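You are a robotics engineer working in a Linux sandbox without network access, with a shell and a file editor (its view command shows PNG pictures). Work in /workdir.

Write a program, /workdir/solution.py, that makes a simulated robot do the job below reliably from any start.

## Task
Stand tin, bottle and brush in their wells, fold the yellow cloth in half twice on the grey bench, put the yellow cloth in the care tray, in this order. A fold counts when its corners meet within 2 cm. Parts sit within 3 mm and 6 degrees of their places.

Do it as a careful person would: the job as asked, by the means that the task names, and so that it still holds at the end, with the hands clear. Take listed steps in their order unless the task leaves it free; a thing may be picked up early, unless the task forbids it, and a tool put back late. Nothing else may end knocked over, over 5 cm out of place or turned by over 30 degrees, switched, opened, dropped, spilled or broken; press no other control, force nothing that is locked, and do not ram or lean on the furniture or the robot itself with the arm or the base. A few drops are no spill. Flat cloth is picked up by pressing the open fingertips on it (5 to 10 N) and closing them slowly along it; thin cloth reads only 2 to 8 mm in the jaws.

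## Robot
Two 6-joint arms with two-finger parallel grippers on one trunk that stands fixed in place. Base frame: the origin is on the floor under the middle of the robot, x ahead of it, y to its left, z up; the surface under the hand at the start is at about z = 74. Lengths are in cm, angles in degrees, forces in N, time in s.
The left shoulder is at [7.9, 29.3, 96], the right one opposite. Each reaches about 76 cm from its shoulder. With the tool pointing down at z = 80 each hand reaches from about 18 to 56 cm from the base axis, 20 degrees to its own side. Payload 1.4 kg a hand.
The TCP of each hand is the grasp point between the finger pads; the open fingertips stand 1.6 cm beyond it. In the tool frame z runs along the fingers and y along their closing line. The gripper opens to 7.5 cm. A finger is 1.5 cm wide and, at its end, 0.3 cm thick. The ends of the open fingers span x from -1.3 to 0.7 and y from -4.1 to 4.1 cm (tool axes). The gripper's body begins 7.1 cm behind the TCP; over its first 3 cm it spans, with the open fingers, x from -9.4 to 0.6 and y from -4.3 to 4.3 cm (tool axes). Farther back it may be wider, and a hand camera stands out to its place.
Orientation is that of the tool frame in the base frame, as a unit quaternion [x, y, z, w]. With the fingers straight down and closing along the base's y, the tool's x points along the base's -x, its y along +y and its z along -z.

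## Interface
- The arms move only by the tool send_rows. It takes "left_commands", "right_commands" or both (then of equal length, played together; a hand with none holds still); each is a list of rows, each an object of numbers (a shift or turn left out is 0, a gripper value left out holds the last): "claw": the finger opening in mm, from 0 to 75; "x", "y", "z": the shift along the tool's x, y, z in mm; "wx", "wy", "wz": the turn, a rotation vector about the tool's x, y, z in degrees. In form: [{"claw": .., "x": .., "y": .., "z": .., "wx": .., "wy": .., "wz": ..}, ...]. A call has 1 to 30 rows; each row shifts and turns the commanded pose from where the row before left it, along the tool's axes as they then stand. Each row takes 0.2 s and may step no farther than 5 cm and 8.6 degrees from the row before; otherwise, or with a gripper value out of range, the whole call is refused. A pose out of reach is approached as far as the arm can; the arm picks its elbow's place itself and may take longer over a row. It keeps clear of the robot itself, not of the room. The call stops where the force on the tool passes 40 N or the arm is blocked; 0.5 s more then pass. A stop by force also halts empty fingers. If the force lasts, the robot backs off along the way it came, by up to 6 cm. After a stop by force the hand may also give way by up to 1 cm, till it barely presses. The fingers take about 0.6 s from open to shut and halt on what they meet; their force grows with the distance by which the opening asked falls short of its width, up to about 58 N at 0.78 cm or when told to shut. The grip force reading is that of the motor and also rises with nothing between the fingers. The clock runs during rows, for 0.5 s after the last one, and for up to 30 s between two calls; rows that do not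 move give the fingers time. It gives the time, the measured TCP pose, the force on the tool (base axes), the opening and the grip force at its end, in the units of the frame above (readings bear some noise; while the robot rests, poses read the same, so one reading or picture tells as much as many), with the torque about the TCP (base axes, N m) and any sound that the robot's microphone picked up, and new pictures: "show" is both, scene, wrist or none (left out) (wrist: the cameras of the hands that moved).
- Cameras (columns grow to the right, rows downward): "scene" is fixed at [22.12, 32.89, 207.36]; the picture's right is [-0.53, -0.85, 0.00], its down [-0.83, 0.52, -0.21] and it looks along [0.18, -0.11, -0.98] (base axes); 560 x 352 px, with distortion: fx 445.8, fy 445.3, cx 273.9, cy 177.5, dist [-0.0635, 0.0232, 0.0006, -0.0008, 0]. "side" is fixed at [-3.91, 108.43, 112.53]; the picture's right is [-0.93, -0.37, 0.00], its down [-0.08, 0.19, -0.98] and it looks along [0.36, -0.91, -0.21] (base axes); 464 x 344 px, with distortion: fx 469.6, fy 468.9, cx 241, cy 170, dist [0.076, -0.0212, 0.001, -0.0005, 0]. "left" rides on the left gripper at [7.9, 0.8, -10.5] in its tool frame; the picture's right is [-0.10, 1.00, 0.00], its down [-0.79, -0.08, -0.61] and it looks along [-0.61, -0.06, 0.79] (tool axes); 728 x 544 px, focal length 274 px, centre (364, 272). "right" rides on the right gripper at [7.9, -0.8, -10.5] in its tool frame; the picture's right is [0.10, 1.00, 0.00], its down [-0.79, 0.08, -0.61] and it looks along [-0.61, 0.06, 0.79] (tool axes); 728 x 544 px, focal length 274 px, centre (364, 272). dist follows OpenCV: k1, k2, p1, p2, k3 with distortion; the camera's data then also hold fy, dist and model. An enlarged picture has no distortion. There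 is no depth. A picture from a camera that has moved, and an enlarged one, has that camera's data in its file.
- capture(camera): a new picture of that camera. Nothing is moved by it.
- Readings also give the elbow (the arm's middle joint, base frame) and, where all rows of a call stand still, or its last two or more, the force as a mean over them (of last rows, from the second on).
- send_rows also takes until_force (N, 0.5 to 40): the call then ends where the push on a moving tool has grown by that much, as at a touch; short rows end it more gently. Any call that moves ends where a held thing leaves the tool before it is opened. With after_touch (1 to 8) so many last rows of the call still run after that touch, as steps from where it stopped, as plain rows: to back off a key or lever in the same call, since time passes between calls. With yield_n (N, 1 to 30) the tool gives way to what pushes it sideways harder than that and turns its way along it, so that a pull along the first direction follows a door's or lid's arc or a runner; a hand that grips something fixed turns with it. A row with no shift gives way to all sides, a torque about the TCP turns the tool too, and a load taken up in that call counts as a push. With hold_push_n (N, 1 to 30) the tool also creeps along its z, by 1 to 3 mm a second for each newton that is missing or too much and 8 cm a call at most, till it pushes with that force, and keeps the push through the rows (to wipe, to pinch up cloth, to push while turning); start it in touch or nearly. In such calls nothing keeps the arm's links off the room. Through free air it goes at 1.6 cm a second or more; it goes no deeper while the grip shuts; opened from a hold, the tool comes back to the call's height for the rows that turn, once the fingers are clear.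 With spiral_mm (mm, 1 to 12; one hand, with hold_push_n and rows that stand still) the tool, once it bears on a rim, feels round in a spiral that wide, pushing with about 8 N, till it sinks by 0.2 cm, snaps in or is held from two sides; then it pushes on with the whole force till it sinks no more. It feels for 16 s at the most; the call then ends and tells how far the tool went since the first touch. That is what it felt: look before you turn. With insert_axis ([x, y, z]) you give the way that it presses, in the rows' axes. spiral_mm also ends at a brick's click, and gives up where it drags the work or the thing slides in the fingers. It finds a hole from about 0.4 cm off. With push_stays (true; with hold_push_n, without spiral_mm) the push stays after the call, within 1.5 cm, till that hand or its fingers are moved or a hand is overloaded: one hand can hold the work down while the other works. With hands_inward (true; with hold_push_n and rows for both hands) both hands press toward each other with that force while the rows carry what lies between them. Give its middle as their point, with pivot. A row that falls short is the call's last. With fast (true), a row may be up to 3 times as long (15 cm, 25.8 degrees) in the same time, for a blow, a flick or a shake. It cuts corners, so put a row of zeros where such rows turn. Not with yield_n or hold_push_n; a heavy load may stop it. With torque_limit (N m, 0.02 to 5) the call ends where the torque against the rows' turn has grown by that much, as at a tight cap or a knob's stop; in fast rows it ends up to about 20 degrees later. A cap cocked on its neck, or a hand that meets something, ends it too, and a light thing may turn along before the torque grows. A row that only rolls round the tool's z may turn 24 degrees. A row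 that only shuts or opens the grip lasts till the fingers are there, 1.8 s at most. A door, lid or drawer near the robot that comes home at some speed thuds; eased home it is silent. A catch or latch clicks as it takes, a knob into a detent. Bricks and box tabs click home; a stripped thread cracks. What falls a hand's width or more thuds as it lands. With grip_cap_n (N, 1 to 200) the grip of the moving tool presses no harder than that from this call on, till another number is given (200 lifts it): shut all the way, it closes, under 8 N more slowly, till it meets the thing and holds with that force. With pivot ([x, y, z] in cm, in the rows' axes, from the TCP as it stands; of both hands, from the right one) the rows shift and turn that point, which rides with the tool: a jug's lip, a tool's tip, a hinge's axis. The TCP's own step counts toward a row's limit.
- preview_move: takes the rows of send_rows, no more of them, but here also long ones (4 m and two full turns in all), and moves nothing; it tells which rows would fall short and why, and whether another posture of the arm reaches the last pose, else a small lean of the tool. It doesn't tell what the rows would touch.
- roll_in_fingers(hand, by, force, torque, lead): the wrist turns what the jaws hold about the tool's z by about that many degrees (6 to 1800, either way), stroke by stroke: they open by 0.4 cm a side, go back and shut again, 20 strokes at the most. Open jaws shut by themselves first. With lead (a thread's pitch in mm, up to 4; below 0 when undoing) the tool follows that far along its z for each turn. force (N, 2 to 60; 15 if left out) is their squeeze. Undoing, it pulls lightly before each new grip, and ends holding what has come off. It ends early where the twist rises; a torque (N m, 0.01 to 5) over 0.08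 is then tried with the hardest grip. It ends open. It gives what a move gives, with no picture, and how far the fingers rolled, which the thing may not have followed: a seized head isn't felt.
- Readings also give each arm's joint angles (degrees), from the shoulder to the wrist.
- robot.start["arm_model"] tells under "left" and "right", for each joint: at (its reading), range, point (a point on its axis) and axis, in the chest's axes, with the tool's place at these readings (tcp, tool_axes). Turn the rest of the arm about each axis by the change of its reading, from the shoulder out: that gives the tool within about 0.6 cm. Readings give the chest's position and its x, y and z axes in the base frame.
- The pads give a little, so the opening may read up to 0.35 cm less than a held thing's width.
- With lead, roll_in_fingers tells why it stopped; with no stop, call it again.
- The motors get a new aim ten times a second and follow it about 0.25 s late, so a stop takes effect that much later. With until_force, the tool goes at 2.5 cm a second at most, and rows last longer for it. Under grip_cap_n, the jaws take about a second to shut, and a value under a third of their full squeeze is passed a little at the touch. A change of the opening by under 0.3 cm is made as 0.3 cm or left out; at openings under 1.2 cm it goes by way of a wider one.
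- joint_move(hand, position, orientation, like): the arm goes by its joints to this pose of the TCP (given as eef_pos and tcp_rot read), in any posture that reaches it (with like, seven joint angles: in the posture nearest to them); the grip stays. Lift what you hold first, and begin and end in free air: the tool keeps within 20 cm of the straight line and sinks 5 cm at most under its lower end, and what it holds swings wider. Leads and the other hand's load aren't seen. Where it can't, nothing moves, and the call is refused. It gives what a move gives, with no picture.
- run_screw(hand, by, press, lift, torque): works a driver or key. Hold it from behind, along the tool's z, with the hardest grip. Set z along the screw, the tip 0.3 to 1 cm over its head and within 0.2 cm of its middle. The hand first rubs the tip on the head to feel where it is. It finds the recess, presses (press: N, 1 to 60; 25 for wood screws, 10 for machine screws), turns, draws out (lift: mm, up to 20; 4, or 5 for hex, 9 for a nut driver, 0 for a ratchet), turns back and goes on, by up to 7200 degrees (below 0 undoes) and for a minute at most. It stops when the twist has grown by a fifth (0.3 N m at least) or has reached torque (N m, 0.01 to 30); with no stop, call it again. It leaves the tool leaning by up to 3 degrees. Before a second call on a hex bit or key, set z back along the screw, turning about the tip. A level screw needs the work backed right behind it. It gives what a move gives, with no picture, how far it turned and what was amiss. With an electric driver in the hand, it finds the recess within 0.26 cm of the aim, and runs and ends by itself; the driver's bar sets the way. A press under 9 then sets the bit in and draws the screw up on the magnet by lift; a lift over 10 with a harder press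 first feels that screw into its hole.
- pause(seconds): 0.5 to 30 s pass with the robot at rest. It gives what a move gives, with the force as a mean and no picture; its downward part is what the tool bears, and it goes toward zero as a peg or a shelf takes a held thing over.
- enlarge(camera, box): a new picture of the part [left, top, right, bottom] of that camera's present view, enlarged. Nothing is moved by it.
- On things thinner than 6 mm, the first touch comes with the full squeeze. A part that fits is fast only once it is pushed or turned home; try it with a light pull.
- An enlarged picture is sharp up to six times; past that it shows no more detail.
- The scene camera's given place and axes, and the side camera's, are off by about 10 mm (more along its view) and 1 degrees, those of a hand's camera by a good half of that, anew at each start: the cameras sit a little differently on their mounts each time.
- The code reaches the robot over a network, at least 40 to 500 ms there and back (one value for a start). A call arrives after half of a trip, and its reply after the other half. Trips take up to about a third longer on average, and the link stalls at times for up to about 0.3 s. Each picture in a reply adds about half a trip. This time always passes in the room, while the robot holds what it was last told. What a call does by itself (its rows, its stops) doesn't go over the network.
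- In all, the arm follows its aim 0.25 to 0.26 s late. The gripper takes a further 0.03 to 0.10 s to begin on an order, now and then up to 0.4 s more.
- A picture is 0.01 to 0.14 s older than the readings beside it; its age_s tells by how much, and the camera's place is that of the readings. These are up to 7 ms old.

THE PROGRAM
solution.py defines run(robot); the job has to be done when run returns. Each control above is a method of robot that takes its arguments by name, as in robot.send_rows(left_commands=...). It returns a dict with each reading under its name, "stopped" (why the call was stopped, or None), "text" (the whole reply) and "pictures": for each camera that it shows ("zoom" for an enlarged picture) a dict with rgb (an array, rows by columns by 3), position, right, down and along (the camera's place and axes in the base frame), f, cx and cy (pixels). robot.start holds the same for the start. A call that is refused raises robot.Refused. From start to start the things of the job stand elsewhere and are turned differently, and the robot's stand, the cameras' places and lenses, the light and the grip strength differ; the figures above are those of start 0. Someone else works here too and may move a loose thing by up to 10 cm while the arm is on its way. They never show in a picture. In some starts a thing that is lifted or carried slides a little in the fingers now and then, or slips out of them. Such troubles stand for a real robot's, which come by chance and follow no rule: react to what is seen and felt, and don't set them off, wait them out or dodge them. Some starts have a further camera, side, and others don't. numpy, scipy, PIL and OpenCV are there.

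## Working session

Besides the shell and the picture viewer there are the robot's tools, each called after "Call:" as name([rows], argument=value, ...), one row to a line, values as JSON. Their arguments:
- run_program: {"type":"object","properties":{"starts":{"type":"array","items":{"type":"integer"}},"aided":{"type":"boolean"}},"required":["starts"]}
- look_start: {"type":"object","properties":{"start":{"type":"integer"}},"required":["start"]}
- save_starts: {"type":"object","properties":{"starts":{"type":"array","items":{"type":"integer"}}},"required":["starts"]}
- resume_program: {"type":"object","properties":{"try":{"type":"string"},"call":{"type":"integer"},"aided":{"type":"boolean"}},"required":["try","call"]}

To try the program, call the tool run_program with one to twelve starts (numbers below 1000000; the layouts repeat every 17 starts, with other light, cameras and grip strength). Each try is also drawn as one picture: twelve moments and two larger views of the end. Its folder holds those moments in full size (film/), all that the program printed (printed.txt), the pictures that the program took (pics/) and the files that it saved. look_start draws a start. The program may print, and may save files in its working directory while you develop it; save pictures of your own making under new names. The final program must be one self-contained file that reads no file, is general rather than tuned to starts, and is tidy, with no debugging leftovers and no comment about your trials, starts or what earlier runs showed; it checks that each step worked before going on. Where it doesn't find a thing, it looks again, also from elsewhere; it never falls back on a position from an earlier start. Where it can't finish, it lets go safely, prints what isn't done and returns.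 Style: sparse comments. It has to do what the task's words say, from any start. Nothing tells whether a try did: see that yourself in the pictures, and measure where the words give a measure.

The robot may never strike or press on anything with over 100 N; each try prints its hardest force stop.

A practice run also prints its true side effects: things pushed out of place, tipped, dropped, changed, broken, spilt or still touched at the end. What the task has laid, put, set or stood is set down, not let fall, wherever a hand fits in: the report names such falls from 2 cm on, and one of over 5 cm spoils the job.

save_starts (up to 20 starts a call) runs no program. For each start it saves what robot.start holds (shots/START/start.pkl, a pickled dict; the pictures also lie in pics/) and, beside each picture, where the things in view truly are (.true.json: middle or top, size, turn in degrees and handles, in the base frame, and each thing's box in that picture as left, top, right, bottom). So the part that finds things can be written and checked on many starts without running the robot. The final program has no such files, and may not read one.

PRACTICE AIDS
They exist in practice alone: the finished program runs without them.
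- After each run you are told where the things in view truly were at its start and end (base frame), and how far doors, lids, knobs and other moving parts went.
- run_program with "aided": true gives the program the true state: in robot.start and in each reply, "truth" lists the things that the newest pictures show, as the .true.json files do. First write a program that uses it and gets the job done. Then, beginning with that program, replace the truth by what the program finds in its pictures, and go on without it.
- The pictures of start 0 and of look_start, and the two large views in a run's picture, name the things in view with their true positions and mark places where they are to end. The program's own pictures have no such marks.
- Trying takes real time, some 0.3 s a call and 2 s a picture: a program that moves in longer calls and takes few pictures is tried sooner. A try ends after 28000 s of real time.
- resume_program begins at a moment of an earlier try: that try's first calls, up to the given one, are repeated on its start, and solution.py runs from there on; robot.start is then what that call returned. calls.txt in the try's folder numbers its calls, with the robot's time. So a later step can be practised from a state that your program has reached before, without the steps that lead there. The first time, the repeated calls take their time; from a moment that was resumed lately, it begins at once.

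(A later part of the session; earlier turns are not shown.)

View /workdir/t.png

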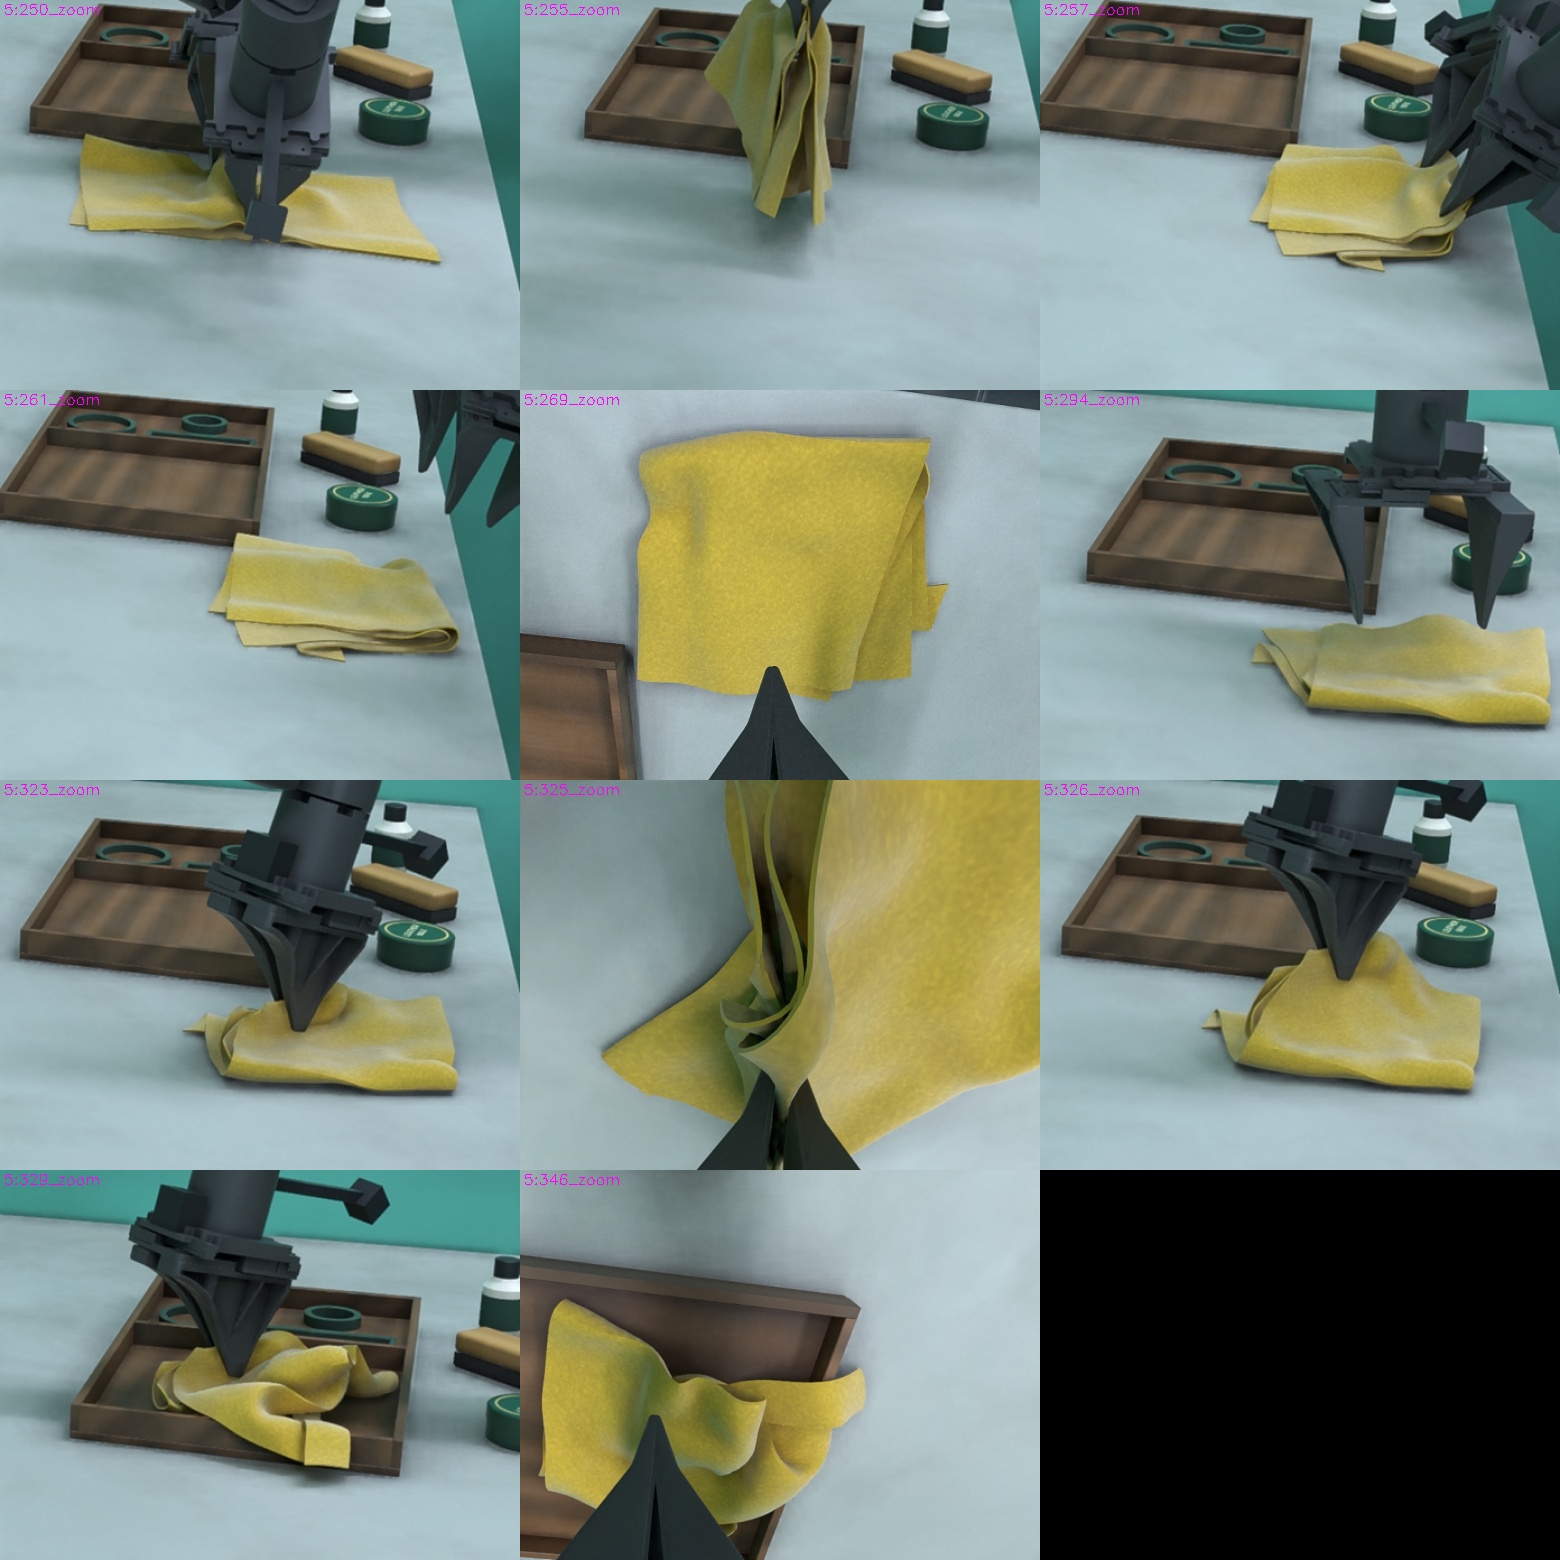

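```bash
cd /workdir; wc -l src/*.py; cat src/i_folding.py
```

```text
  103 src/a_geometry.py
  161 src/b_pictures.py
   73 src/c_tray.py
  205 src/d_arm.py
  207 src/e_rig.py
  120 src/f_parts.py
  265 src/g_handling.py
   87 src/h_cloth.py
  496 src/i_folding.py
   56 src/j_job.py
 1773 total
# ---------------------------------------------------------------- handling the cloth

AHEAD, LEFT = np.eye(3)[:2]
CLOTH_HELD = 0.09


class Press:
    """Hands that bear on the bench with a steady force."""

    def __init__(self, rig, poses, force):
        self.rig, self.poses, self.force = rig, dict(poses), force
        rig.move({arm: [shifted(pose, 1.3 * UP)] for arm, pose in poses.items()})
        rig.settle(list(poses), 0.15, 0.5, 3)
        rig.move({arm: [shifted(pose, 0.2 * UP)] for arm, pose in poses.items()}, step=0.5, rest=2)
        self.aims = {arm: arm.aim for arm in poses}
        for _ in range(7):
            if all(abs(force - arm.force[2]) < 1.3 for arm in poses):
                break
            self.adjust(0.0)
            rig.play({arm: [aim] * 3 for arm, aim in self.aims.items()})

    def adjust(self, gain):
        """Corrects the force, and takes out a share of what the fingertips trail behind."""
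        for arm, pose in self.poses.items():
            down = np.clip((self.force - arm.force[2]) / 14, -0.3, 0.35)
            # A leaning hand would skid forward as it is pressed down.
            back = -1.6 * down * (arm.force[2] > 2.0) * pose[:3, 2]
            aside = (back + gain * (tip_of(pose) - tip_of(arm.pose))) * [1, 1, 0]
            self.aims[arm] = shifted(self.aims[arm], aside - down * UP)

    def glide(self, shifts, shares, openings=None):
        aims = {arm: [shifted(self.aims[arm], share * shift) for share in shares] for arm, shift in shifts.items()}
        for arm, shift in shifts.items():
            self.aims[arm], self.poses[arm] = aims[arm][-1], shifted(self.poses[arm], shares[-1] * shift)
        self.rig.play(aims, None if openings is None else dict.fromkeys(aims, openings))

    def follow(self, paths):
        aims = {}
        for arm, path in paths.items():
            lead = self.aims[arm] @ inverse(arm.as_read(self.poses[arm]))
            aims[arm] = [lead @ arm.as_read(pose) for pose in path + path[-1:]]
            self.aims[arm], self.poses[arm] = aims[arm][-1], path[-1]
        self.rig.play(aims)

    def anchor(self):
        self.poses = {arm: tip_pose(tip_of(arm.pose), pose[:3, :3]) for arm, pose in self.poses.items()}

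    def shut(self, inward, lead=0.0):
        """Closes the fingers slowly: the inner ones stay, and the outer ones sweep in, led against their friction."""
        self.anchor()
        self.aims = {arm: shifted(self.aims[arm], lead * way) for arm, way in inward.items()}
        openings = np.arange(max(arm.opening for arm in inward) - 0.35, 1.25, -0.35)
        for first in range(0, len(openings), 5):
            part = list(openings[first:first + 5])
            self.adjust(0.7)
            self.glide({arm: 0.175 * (way - abs(self.poses[arm][2, 1]) * UP) for arm, way in inward.items()},
                       range(1, len(part) + 1), openings=part)
        self.adjust(0.7)
        self.rig.play({arm: [aim] * 4 for arm, aim in self.aims.items()}, dict.fromkeys(inward, [0]), grip_cap_n=200)

    def spread(self, inward, opening):
        """Opens the fingers slowly: the inner ones stay, and the outer ones draw the pinched cloth out flat."""
        self.anchor()
        openings = np.arange(1.3, opening + 0.1, 0.5)
        self.glide({arm: -0.5 * way for arm, way in inward.items()}, list(openings) + [opening] * 3, list(openings))

    def rise(self, height):
        self.anchor()
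        for arm, pose in self.poses.items():
            arm.goal = arm.as_read(pose)
        self.rig.move({arm: [shifted(pose, height * UP)] for arm, pose in self.poses.items()}, step=0.8)


def hover(rig, poses, height, opening):
    """Brings empty hands above these poses."""
    for arm, pose in poses.items():
        change = change_of(arm.pose[:3, 3], pose @ inverse(arm.pose))
        if norm(change[3:5]) > 12 or norm(change[:3]) > 50:
            if tip_of(arm.pose)[2] < BENCH + 7:
                rig.move({arm: [raised(arm, arm.pose, 9)]})
            rig.jump(arm, raised(arm, pose, max(height, 14)))
    rig.move({arm: [raised(arm, pose, height)] for arm, pose in poses.items()}, opening=opening)


def look_at(rig, arm, points, yaw=0.0, lowest=14):
    """Looks down on these points from as close by as shows them all."""
    middle, ahead = on_bench(np.mean(points, 0)), np.r_[heading(yaw), 0]
    inward = unit(on_bench(arm.foot) - middle)
    for height, lean, short, back in itertools.product(range(lowest, 30, 3), range(0, 31, 10), (0, 4, 8, 12), range(0, 21, 2)):
        pose = tip_pose(middle + height * UP - back * ahead + short * inward, pointing(yaw, lean))
        right, down, along = apply(inverse(pose @ arm.camera_on_tool), points).T
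        if (np.abs(right) < 1.25 * along).all() and (np.abs(down + 0.35 * along) < 0.6 * along).all() and arm.reaches(pose):
            hover(rig, {arm: pose}, height, 0)
            return rig.look(arm)
    raise Unfinished("the %s hand cannot look at the cloth" % arm.name)


def see_sheet(rig, arm, middle, length, width, within=3.0, ahead=0.0):
    """Finds the cloth near a place from above, as a sheet of about this size."""
    for spare in (3, 5, 9):
        corners = np.mgrid[-1:2:2, -1:2:2, 0:1].reshape(3, -1).T * [width / 2 + spare, length / 2 + spare, 0]
        for outline in cloth_patches(look_at(rig, arm, apply(flat(*middle[:2], ahead), corners), ahead), 0.4)[:1]:
            sheet = Sheet(outline, ahead)
            if sheet.measures(length, width, within):
                return sheet
            middle = sheet.middle
    raise Unfinished("the cloth was not seen lying as it should")


def find_edge(rig, guess, outward, doubt, yaw):
    """A point on the bench's edge near a guess, seen by the left hand from afar and then from close by."""
    along = np.cross(UP, outward)
    for turned, height in ((0, 14), (15, 20), (-15, 17)):
        edge = bench_edge(look_at(rig, rig.left, [guess - doubt * outward, guess + doubt * outward], yaw + turned, height),
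                          guess - 14 * along, guess + 14 * along, doubt)
        if edge:
            point = edge[0]
            close = bench_edge(look_at(rig, rig.left, [np.maximum(point, (26, 0, 0))], yaw, 5), point - 10 * along, point + 10 * along, 3.5)
            return (close or edge)[0]
    raise Unfinished("the bench's edge was not found")


def find_cloth(rig, ahead=0.0):
    """The open cloth, from the scene camera or else from the left hand."""
    for arm in rig.arms:
        park(rig, arm)
    for attempt in range(3):
        if attempt < 2:
            view = rig.overview(on_bench([48, 22]), 42 + 15 * attempt)
        else:
            view = look_at(rig, rig.left, [on_bench([20, 22]), on_bench([70, 22])])
        for outline in cloth_patches(view):
            sheet = Sheet(outline, ahead)
            if sheet.length > 20 and sheet.measures(sheet.width, sheet.length, 6):
                return sheet
    raise Unfinished("the cloth was not found lying open")


def pressing_path(arm, points, angles):
    """Poses with the fingertips at these points, turned by these angles, that lean least to be in reach."""
    yaw = arm.toward(points.mean(0)) - angles.mean()
    for lean, turned in itertools.product(range(10, 41, 5), (0, -15, 15)):
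        poses = [tip_pose(point, pointing(yaw + turned + angle, lean)) for point, angle in zip(points, angles)]
        if all(arm.reaches(pose, 0.6) for pose in (poses[0], poses[len(poses) // 2], poses[-1])):
            return poses
    return None


def steer_cloth(rig, sheet, middle, angle):
    """Turns the open cloth and slides it toward this middle, between two fingertips that keep it taut."""
    shares = np.linspace(0, 1, 4 * int(max(abs(angle) / 11, norm(middle - sheet.middle) / 3) + 1) + 1)
    # While the cloth lies askew, its corners need more room.
    askew = np.abs(np.sin(2 * np.radians(bearing(sheet.far) + shares * angle)))
    middles = middle + askew[:, None] * np.array([1.5, 3.5, 0])
    middles += (sheet.middle - middles[0]) * (1 - shares[:, None]) ** 1.5
    for radius, apart, spoke in itertools.product((13, 10), (180, 160, 140), (70, 60, 80, 50, 90, 40, 100)):
        paths = {}
        for arm, first in zip(rig.arms, (spoke + 90 - apart / 2, spoke + 90 + apart / 2)):
            spokes = np.c_[heading(first + (shares - 0.5) * angle).T, 0 * shares]
            paths[arm] = pressing_path(arm, middles + (radius + TAUT * shares[:, None]) * spokes, shares * angle)
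        if all(paths.values()):
            break
    else:
        raise Unfinished("the cloth lies out of reach")
    slide_along(rig, paths, 6)


def slide_along(rig, paths, rise, opening=0, force=4):
    """Slides the fingertips along these paths with a light push, and lifts them."""
    poses = {arm: path[0] for arm, path in paths.items()}
    hover(rig, poses, 3, opening)
    press = Press(rig, poses, force)
    for first in range(1, len(paths[rig.left]) + 1, 4):
        press.adjust(0.5)
        press.follow({arm: (path[first:first + 4] + path[-1:] * 3)[:4] for arm, path in paths.items()})
    press.rise(rise)


TAUT = 0.5


def square_cloth(rig, middle, angle):
    """Turns the open cloth by about this angle, so that it lies square to the robot around this middle."""
    for attempt in range(6):
        sheet = find_cloth(rig, -angle)
        angle = -bearing(sheet.far)
        if abs(angle) < 5 + attempt and norm(sheet.middle - middle) < 3 + attempt / 2:
            break
        step = angle / np.ceil(abs(angle) / STEP + 0.01)
        steer_cloth(rig, sheet, middle, step)
        angle -= step
    return sheet


STEP = 56


def scoop_pose(arm, edge, inward, yaw, depth, thickness, leans):
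    """One fingertip on the bench just outside an edge of the cloth, and the other this deep on the cloth."""
    middle = on_bench(edge, thickness / 2) + (depth - 0.7) / 2 * inward
    tilt = turn(np.degrees(thickness / (depth + 0.7)) * np.cross(inward, UP))
    for margin, lean in itertools.product((1.0, 0.4), leans):
        pose = tip_pose(middle, tilt @ pointing(yaw, lean))
        if all(arm.reaches(shifted(pose, ahead * inward + height * UP), margin) for ahead in (0, 2) for height in (-0.5, 4)):
            return pose
    raise Unfinished("the cloth is out of the %s arm's reach" % arm.name)


def let_cloth_go(rig, inward, opening=4.0):
    """Opens the outer fingers, which lays the held edge out flat, and lifts the hands."""
    openings = [1.3] + list(np.arange(1.8, opening + 0.1, 0.5))
    widths = openings + openings[-1:] * 3
    rig.play({arm: [shifted(arm.aim, -width / 2 * way) for width in widths] for arm, way in inward.items()},
             dict.fromkeys(inward, openings))
    paths = {}
    for arm, way in inward.items():
        pose = shifted(arm.as_true(arm.goal, arm.errors), -opening / 2 * way)
        arm.goal, paths[arm] = arm.as_read(pose), [raised(arm, shifted(pose, -1.5 * way), 8)]
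    rig.move(paths, step=1.0)


# ---------------------------------------------------------------- the first fold

CORNER_INSET, CORNER_DEPTH, HEM, ASIDE, STRETCH = 2.3, 3.7, {"left": 3.6, "right": 3.4}, 0.0, 0.3
EXTRA, LOW, CORNER_FORCE = 0.0, 3.0, 7


def take_corners(rig, corners, depth=CORNER_DEPTH, thickness=0.12, leans=(10, 15, 20, 25, 30, 35, 5, 0)):
    """Pinches up the cloth's near corners with hands that face each other. Returns their poses, or None."""
    def scoops():
        across = unit(corners[rig.left] - corners[rig.right])
        inward = np.cross(across, UP)
        return inward, {arm: scoop_pose(arm, corner - arm.side * CORNER_INSET * across, inward, bearing(-arm.side * across),
                                        depth, thickness, leans) for arm, corner in corners.items()}

    inward, poses = scoops()
    hover(rig, poses, 5, depth + 0.7)
    for arm in rig.arms:
        outward = unit(arm.side * np.cross(UP, inward) - inward)
        corners[arm] = cloth_corner(rig.look(arm), corners[arm], outward, 5)
        if corners[arm] is None:
            return None
    inward, poses = scoops()
    press = Press(rig, poses, CORNER_FORCE)
    press.shut(dict.fromkeys(rig.arms, inward))
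    note("SHUT")
    press.rise(4)
    if min(arm.opening for arm in rig.arms) > CLOTH_HELD:
        return press.poses
    rig.move({arm: [shifted(pose, 1.2 * UP)] for arm, pose in press.poses.items()})
    let_cloth_go(rig, dict.fromkeys(rig.arms, inward))
    return None


def lay_in_two(rig, poses, place, size, width):
    """Lets the cloth hang, lays its lower half from this place on, and brings the held half back over it."""
    line = tip_of(poses[rig.left]) - tip_of(poses[rig.right])
    span, drop = norm(line[:2]), size - 3.0
    rotations = {arm: turn([0, 0, 90 - bearing(line)]) @ pose[:3, :3] for arm, pose in poses.items()}

    def follow(points, way, path, **options):
        rig.move({arm: [carried(arm, rotations[arm], points[arm] + out * way + height * UP) for out, height in path]
                  for arm in rig.arms}, **options)

    points = {arm: place + arm.side * span / 2 * LEFT for arm in rig.arms}
    rig.move({arm: [raised(arm, shifted(pose, 5 * AHEAD), 15)] for arm, pose in poses.items()}, step=1.5, rest=0)
    follow(points, AHEAD, [(6, 26), (0, drop + 2.5)], step=1.5, rest=6)
    note("HANG")
    follow(points, AHEAD, [(2, drop - 0.2), (6.5, drop - 3), (17.5 + EXTRA, drop - 13.5 - EXTRA)], step=1.2, rest=0)
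    corners = {arm: place + arm.side * width / 2 * LEFT for arm in rig.arms}
    way, seen = AHEAD, set()
    for stop, radius in (((10 + EXTRA, 10.5 - EXTRA / 2), 7), ((5, 6.8), 3)):
        follow(points, way, [stop], step=1.0)
        note("STOP")
        for arm in rig.arms:
            corner = cloth_corner(rig.look(arm), corners[arm], unit(arm.side * LEFT - AHEAD), radius if arm in seen else 7)
            if corner is not None:
                corners[arm] = corner
                seen.add(arm)
        across, middle = unit(corners[rig.left] - corners[rig.right]), sum(corners.values()) / 2
        way = np.cross(across, UP)
        points = {arm: middle + (arm.side * (span + STRETCH) / 2 + ASIDE) * across + HEM[arm.name] * way for arm in rig.arms}
    if len(seen) < 2 or min(arm.opening for arm in rig.arms) < CLOTH_HELD:
        follow(points, AHEAD, [(15, 11), (drop - 5, 4), (drop - 2.5, 1.8)], step=1.2)
        let_cloth_go(rig, dict.fromkeys(rig.arms, -AHEAD))
        return None
    follow(points, way, [(2.5, max(4.3, LOW + 1.7)), (0.5, LOW + 0.6), (0, LOW)], step=1.0)
    rig.settle(rig.arms, 0.15, 1.0, 2)
    note("LAID")
    let_cloth_go(rig, dict.fromkeys(rig.arms, way))
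    return middle + size / 4 * way


def fold_once(rig, place):
    """Folds the open cloth so that its edges meet at this place. Returns the strip."""
    for attempt in range(4):
        sheet = square_cloth(rig, place + 15 * AHEAD, 0 if attempt else 90)
        size = max(sheet.length, sheet.width)
        poses = take_corners(rig, dict(zip(rig.arms, sheet.corners)))
        middle = None if poses is None else lay_in_two(rig, poses, place, size, size)
        if middle is not None:
            park(rig, rig.right)
            return see_sheet(rig, rig.left, middle, size, size / 2)
    raise Unfinished("the cloth could not be folded once")


# ---------------------------------------------------------------- the second fold

PAT_DEPTH = 0.6


def note(tag):
    pass


def pat(rig, arm, points, thickness):
    """Presses wrinkles flat at these points with the shut fingertips."""
    poses = [carried(arm, pointing(arm.toward(point)), on_bench(point, thickness)) for point in points]
    hover(rig, {arm: poses[0]}, 4, 0)
    for pose in poses:
        rig.move({arm: [shifted(pose, 2.5 * UP)]})
        rig.settle([arm], 0.25, 1.0, 1)
        rig.move({arm: [shifted(pose, height * UP) for height in (-PAT_DEPTH, -PAT_DEPTH, -PAT_DEPTH, 2.5)]}, step=0.7, rest=0)
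    rig.move({arm: [shifted(poses[-1], 6 * UP)]}, rest=0)


def turning_places(sheet, middle, angle):
    """The shares and places of a sheet that turns by this angle, going ahead early and sideways late to this middle."""
    shares = np.linspace(0, 1, 4 * int(max(abs(angle) / 11, norm(middle - sheet.middle) / 3) + 1) + 1)
    shifts = (middle - sheet.middle)[:2] * np.c_[1 - (1 - shares) ** 2, shares ** 2]
    return [(share, flat(*sheet.middle[:2] + shift, bearing(sheet.far) + share * angle)) for share, shift in zip(shares, shifts)]


def turn_strip(rig, strip, middle, angle):
    """Turns the strip clockwise and slides it to this middle, with a fingertip near each end."""
    paths = {arm: [carried(arm, pointing(yaw + part * share * angle, 25), apply(place, [ahead, arm.side * (11.5 + TAUT * share), 0]))
                   for share, place in turning_places(strip, middle, angle)]
             for arm, ahead, yaw, part in ((rig.left, 1.5, 20, 0.8), (rig.right, -1.5, 95, 0.5))}
    slide_along(rig, paths, 2)
    rig.move({rig.right: [shifted(rig.right.pose, 6 * UP - 12 * LEFT)]}, rest=0)


ASKEW = 12
RIDGE, RIDGE_INSET, RIDGE_AHEAD, RIDGE_FORCE, RIDGE_ROLL, DRAG = 7.4, {"left": 2.8, "right": 2.0}, 0.0, 10, 30, 1.5


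def side_corners(view, corners, outward, radius):
    """The corners at both ends of a side of the cloth, or None."""
    along = unit(corners[1] - corners[0])
    seen = [cloth_corner(view, corner, unit(outward + end * along), radius, 0.25) for corner, end in zip(corners, (-1, 1))]
    return None if any(corner is None for corner in seen) else np.array(seen)


def take_middle(rig, strip):
    """Pinches up a ridge across the strip's middle with hands that face each other. Returns their poses, or None."""
    sides = {rig.left: strip.corners[:2], rig.right: strip.corners[2:]}

    def pinch(arm):
        point = on_bench(sides[arm].mean(0), 0.3) + arm.side * RIDGE_INSET[arm.name] * strip.far - RIDGE_AHEAD * strip.right
        poses = [tip_pose(point, pointing(bearing(arm.side * strip.far), lean)) for lean in (30, 35, 40)]
        return next((pose for pose in poses if arm.reaches(pose, 0.6)), poses[-1])

    hover(rig, {arm: pinch(arm) for arm in rig.arms}, 8, RIDGE)
    rig.settle(rig.arms, 0.3, 0.7, 1)
    for arm in rig.arms:
        seen = side_corners(rig.look(arm), sides[arm], -arm.side * strip.far, 3)
        if seen is not None:
            sides[arm] = sides[arm] + (seen - sides[arm]).mean(0) @ strip.right * strip.right
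    press = Press(rig, {arm: pinch(arm) for arm in rig.arms}, RIDGE_FORCE)
    press.shut(dict.fromkeys(rig.arms, np.zeros(3)))
    note("SHUT")
    press.rise(3)
    return press.poses if min(arm.opening for arm in rig.arms) > CLOTH_HELD else None


def lay_trailing(rig, poses, crease, far):
    """Lets the strip hang from its held middle, and lays it down toward the robot, the crease coming to this place."""
    across = np.cross(UP, far)
    span = (tip_of(poses[rig.left]) - tip_of(poses[rig.right])) @ across

    def follow(path, **options):
        rig.move({arm: [carried(arm, turn(-share * RIDGE_ROLL * across) @ pose[:3, :3],
                                crease + arm.side * span / 2 * across + (back + 3.2) * far + height * UP) for back, height, share in path]
                  for arm, pose in poses.items()}, **options)

    start = 12 + DRAG
    rig.move({arm: [shifted(pose, 9 * UP)] for arm, pose in poses.items()}, step=1.2, rest=0)
    follow([(start, 15.5, 0), (start + 0.5, 14.5, 0)], step=1.0, rest=4)
    note("HANG")
    follow([(start - 1, 12.3, 0), (start - 6, 9, 0.25), (start - 11, 4.5, 0.7), (max(start - 13.5, 0.5), 2.3, 1), (0, 2.0, 1)], step=1.0)
    note("LAID")
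    rig.grip(rig.arms, [1.3, 2, 2.5, 2.5, 2.5])
    follow([(-2.5, 4.5, 1), (-3, 9, 0.5)], step=1.0)


def fold_again(rig, strip, place):
    """Turns the strip to point ahead, and folds it so that its crease lies at this place. Returns the stack."""
    length, width = strip.length, strip.width
    pat(rig, rig.left, [corner + 2.3 * strip.far + 2 * side * strip.right for corner, side in zip(strip.corners[1::-1], (-1, 1))], 0.25)
    middle = place + 13.5 * np.r_[heading(ASKEW), 0]
    turn_strip(rig, strip, middle, ASKEW - 90 - bearing(strip.far))
    return fold_turned(rig, middle, place, length, width)


def fold_turned(rig, middle, place, length, width):
    for attempt in range(4):
        park(rig, rig.right)
        strip = see_sheet(rig, rig.left, middle, length, width, ahead=ASKEW - 90)
        poses = take_middle(rig, strip)
        if poses is not None:
            far = -strip.right
            crease = strip.middle + (place[0] - strip.middle[0]) / far[0] * far
            lay_trailing(rig, poses, crease, far)
            park(rig, rig.right)
            return see_sheet(rig, rig.left, crease + 7.5 * far, width, length / 2, ahead=ASKEW)
    raise Unfinished("the cloth could not be folded a second time")


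# ---------------------------------------------------------------- laying the cloth in the tray

TOW_HEIGHT, STACK_TURN, STACK_FORCE = 4.5, -90, 6
THICK, LEAD = 0.4, 1.0
TIP_OUT, TIP_SPAN, CURVE, TIP_FORCE = 2.5, 6.5, 10, 10


def turn_stack(rig, stack, middle, angle):
    """Turns the stack under the open fingertips of the left hand, and slides it to this middle."""
    arm, places = rig.left, turning_places(stack, middle, angle)
    yaw = arm.toward(middle) - angle / 2
    for lean in range(0, 31, 5):
        path = [tip_pose(apply(place, 0.5 * UP), pointing(yaw + share * angle, lean)) for share, place in places]
        if all(arm.reaches(pose, 0.6) for pose in path):
            return slide_along(rig, {arm: path}, 4, 7.4, STACK_FORCE)
    raise Unfinished("the folded cloth lies out of reach")


def take_tip(rig, arm, stack):
    """Pinches up a ridge behind the stack's far right corner. Returns whether it is held."""
    corner, inward = stack.corners[2], -unit(stack.right + stack.far)

    def pinch():
        point = on_bench(corner, THICK) + (TIP_OUT + TIP_SPAN / 2) * inward
        poses = [tip_pose(point, pointing(bearing(inward) - 90, lean)) for lean in range(0, 41, 5)]
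        return next((pose for pose in poses if arm.reaches(pose)), poses[-1])

    hover(rig, {arm: pinch()}, 6, TIP_SPAN)
    rig.settle([arm], 0.2, 0.7, 2)
    outline = cloth_outline(rig.look(arm), 0.4)
    near = outline[np.linalg.norm(outline - corner, axis=1) < 3.5]
    if len(near) > 15:
        corner = corner + ((near - corner) @ inward).min() * inward
    press = Press(rig, {arm: pinch()}, TIP_FORCE)
    press.shut({arm: inward})
    note("PINCHED")
    press.rise(2.5)
    return arm.opening > CLOTH_HELD


def lay_in_tray(rig, stack, place):
    """Turns the stack's open corner to the tray, tows it by that corner over the rim, and lays it down in the bay."""
    arm = rig.right
    turn_stack(rig, stack, place, STACK_TURN - bearing(stack.far))
    park(rig, rig.left)
    for attempt in range(3):
        stack = see_sheet(rig, arm, place, 15, 15)
        if take_tip(rig, arm, stack):
            break
    else:
        raise Unfinished("the folded cloth could not be picked up")
    change = flat(*apply(rig.tray, np.r_[CLOTH_BAY, 0])[:2], bearing(rig.tray[:3, 0])) @ inverse(flat(*stack.middle[:2], bearing(stack.far)))
    start, rotation = on_bench(tip_of(arm.pose)), change[:3, :3] @ pointing(bearing(arm.pose[:3, 1]) - 90, 10)
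    way = unit(rig.tray[:3, 0] - rig.tray[:3, 1])
    end = apply(change, start) + TRAY_FLOOR * UP
    last = turn([0, 0, CURVE]) @ way
    rig.move({arm: [raised(arm, shifted(arm.pose, 0.5 * way), 4.5)]}, step=1.0, rest=0)
    path = [(13, TOW_HEIGHT), (4, 4.2), (1.5, 3.2), (0, 1.8)]
    rig.move({arm: [carried(arm, rotation, end - back * last + height * UP) for back, height in path]}, step=1.2)
    note("TOWED")
    press = Press(rig, {arm: carried(arm, rotation, end + THICK * UP)}, 6)
    press.spread({arm: -way}, TIP_SPAN)
    press.rise(10)


def is_in_tray(rig):
    middle = apply(rig.tray, np.r_[CLOTH_BAY, 0])
    view = look_at(rig, rig.right, apply(flat(*middle[:2]), np.mgrid[-11:12:22, -11:12:22, 0:1].reshape(3, -1).T))
    tray = tray_in(rig, view)
    outline = apply(inverse(rig.tray if tray is None else tray), cloth_outline(view, 1.2))
    return len(outline) > 100 and (np.abs(outline[:, :2] - CLOTH_BAY) < 11).all()


def free_corner(rig):
    """The near right corner of the free part of the bench, between its edge and the tray."""
    near = find_edge(rig, on_bench([27, 22]), -AHEAD, 12, -70)[0]
    rim = apply(rig.tray, rectangle(TRAY_HALF, 2)[0] @ np.eye(3)[:2])[:, 1].max()
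    return on_bench([max(near, 26), max(rim, -7)])
```

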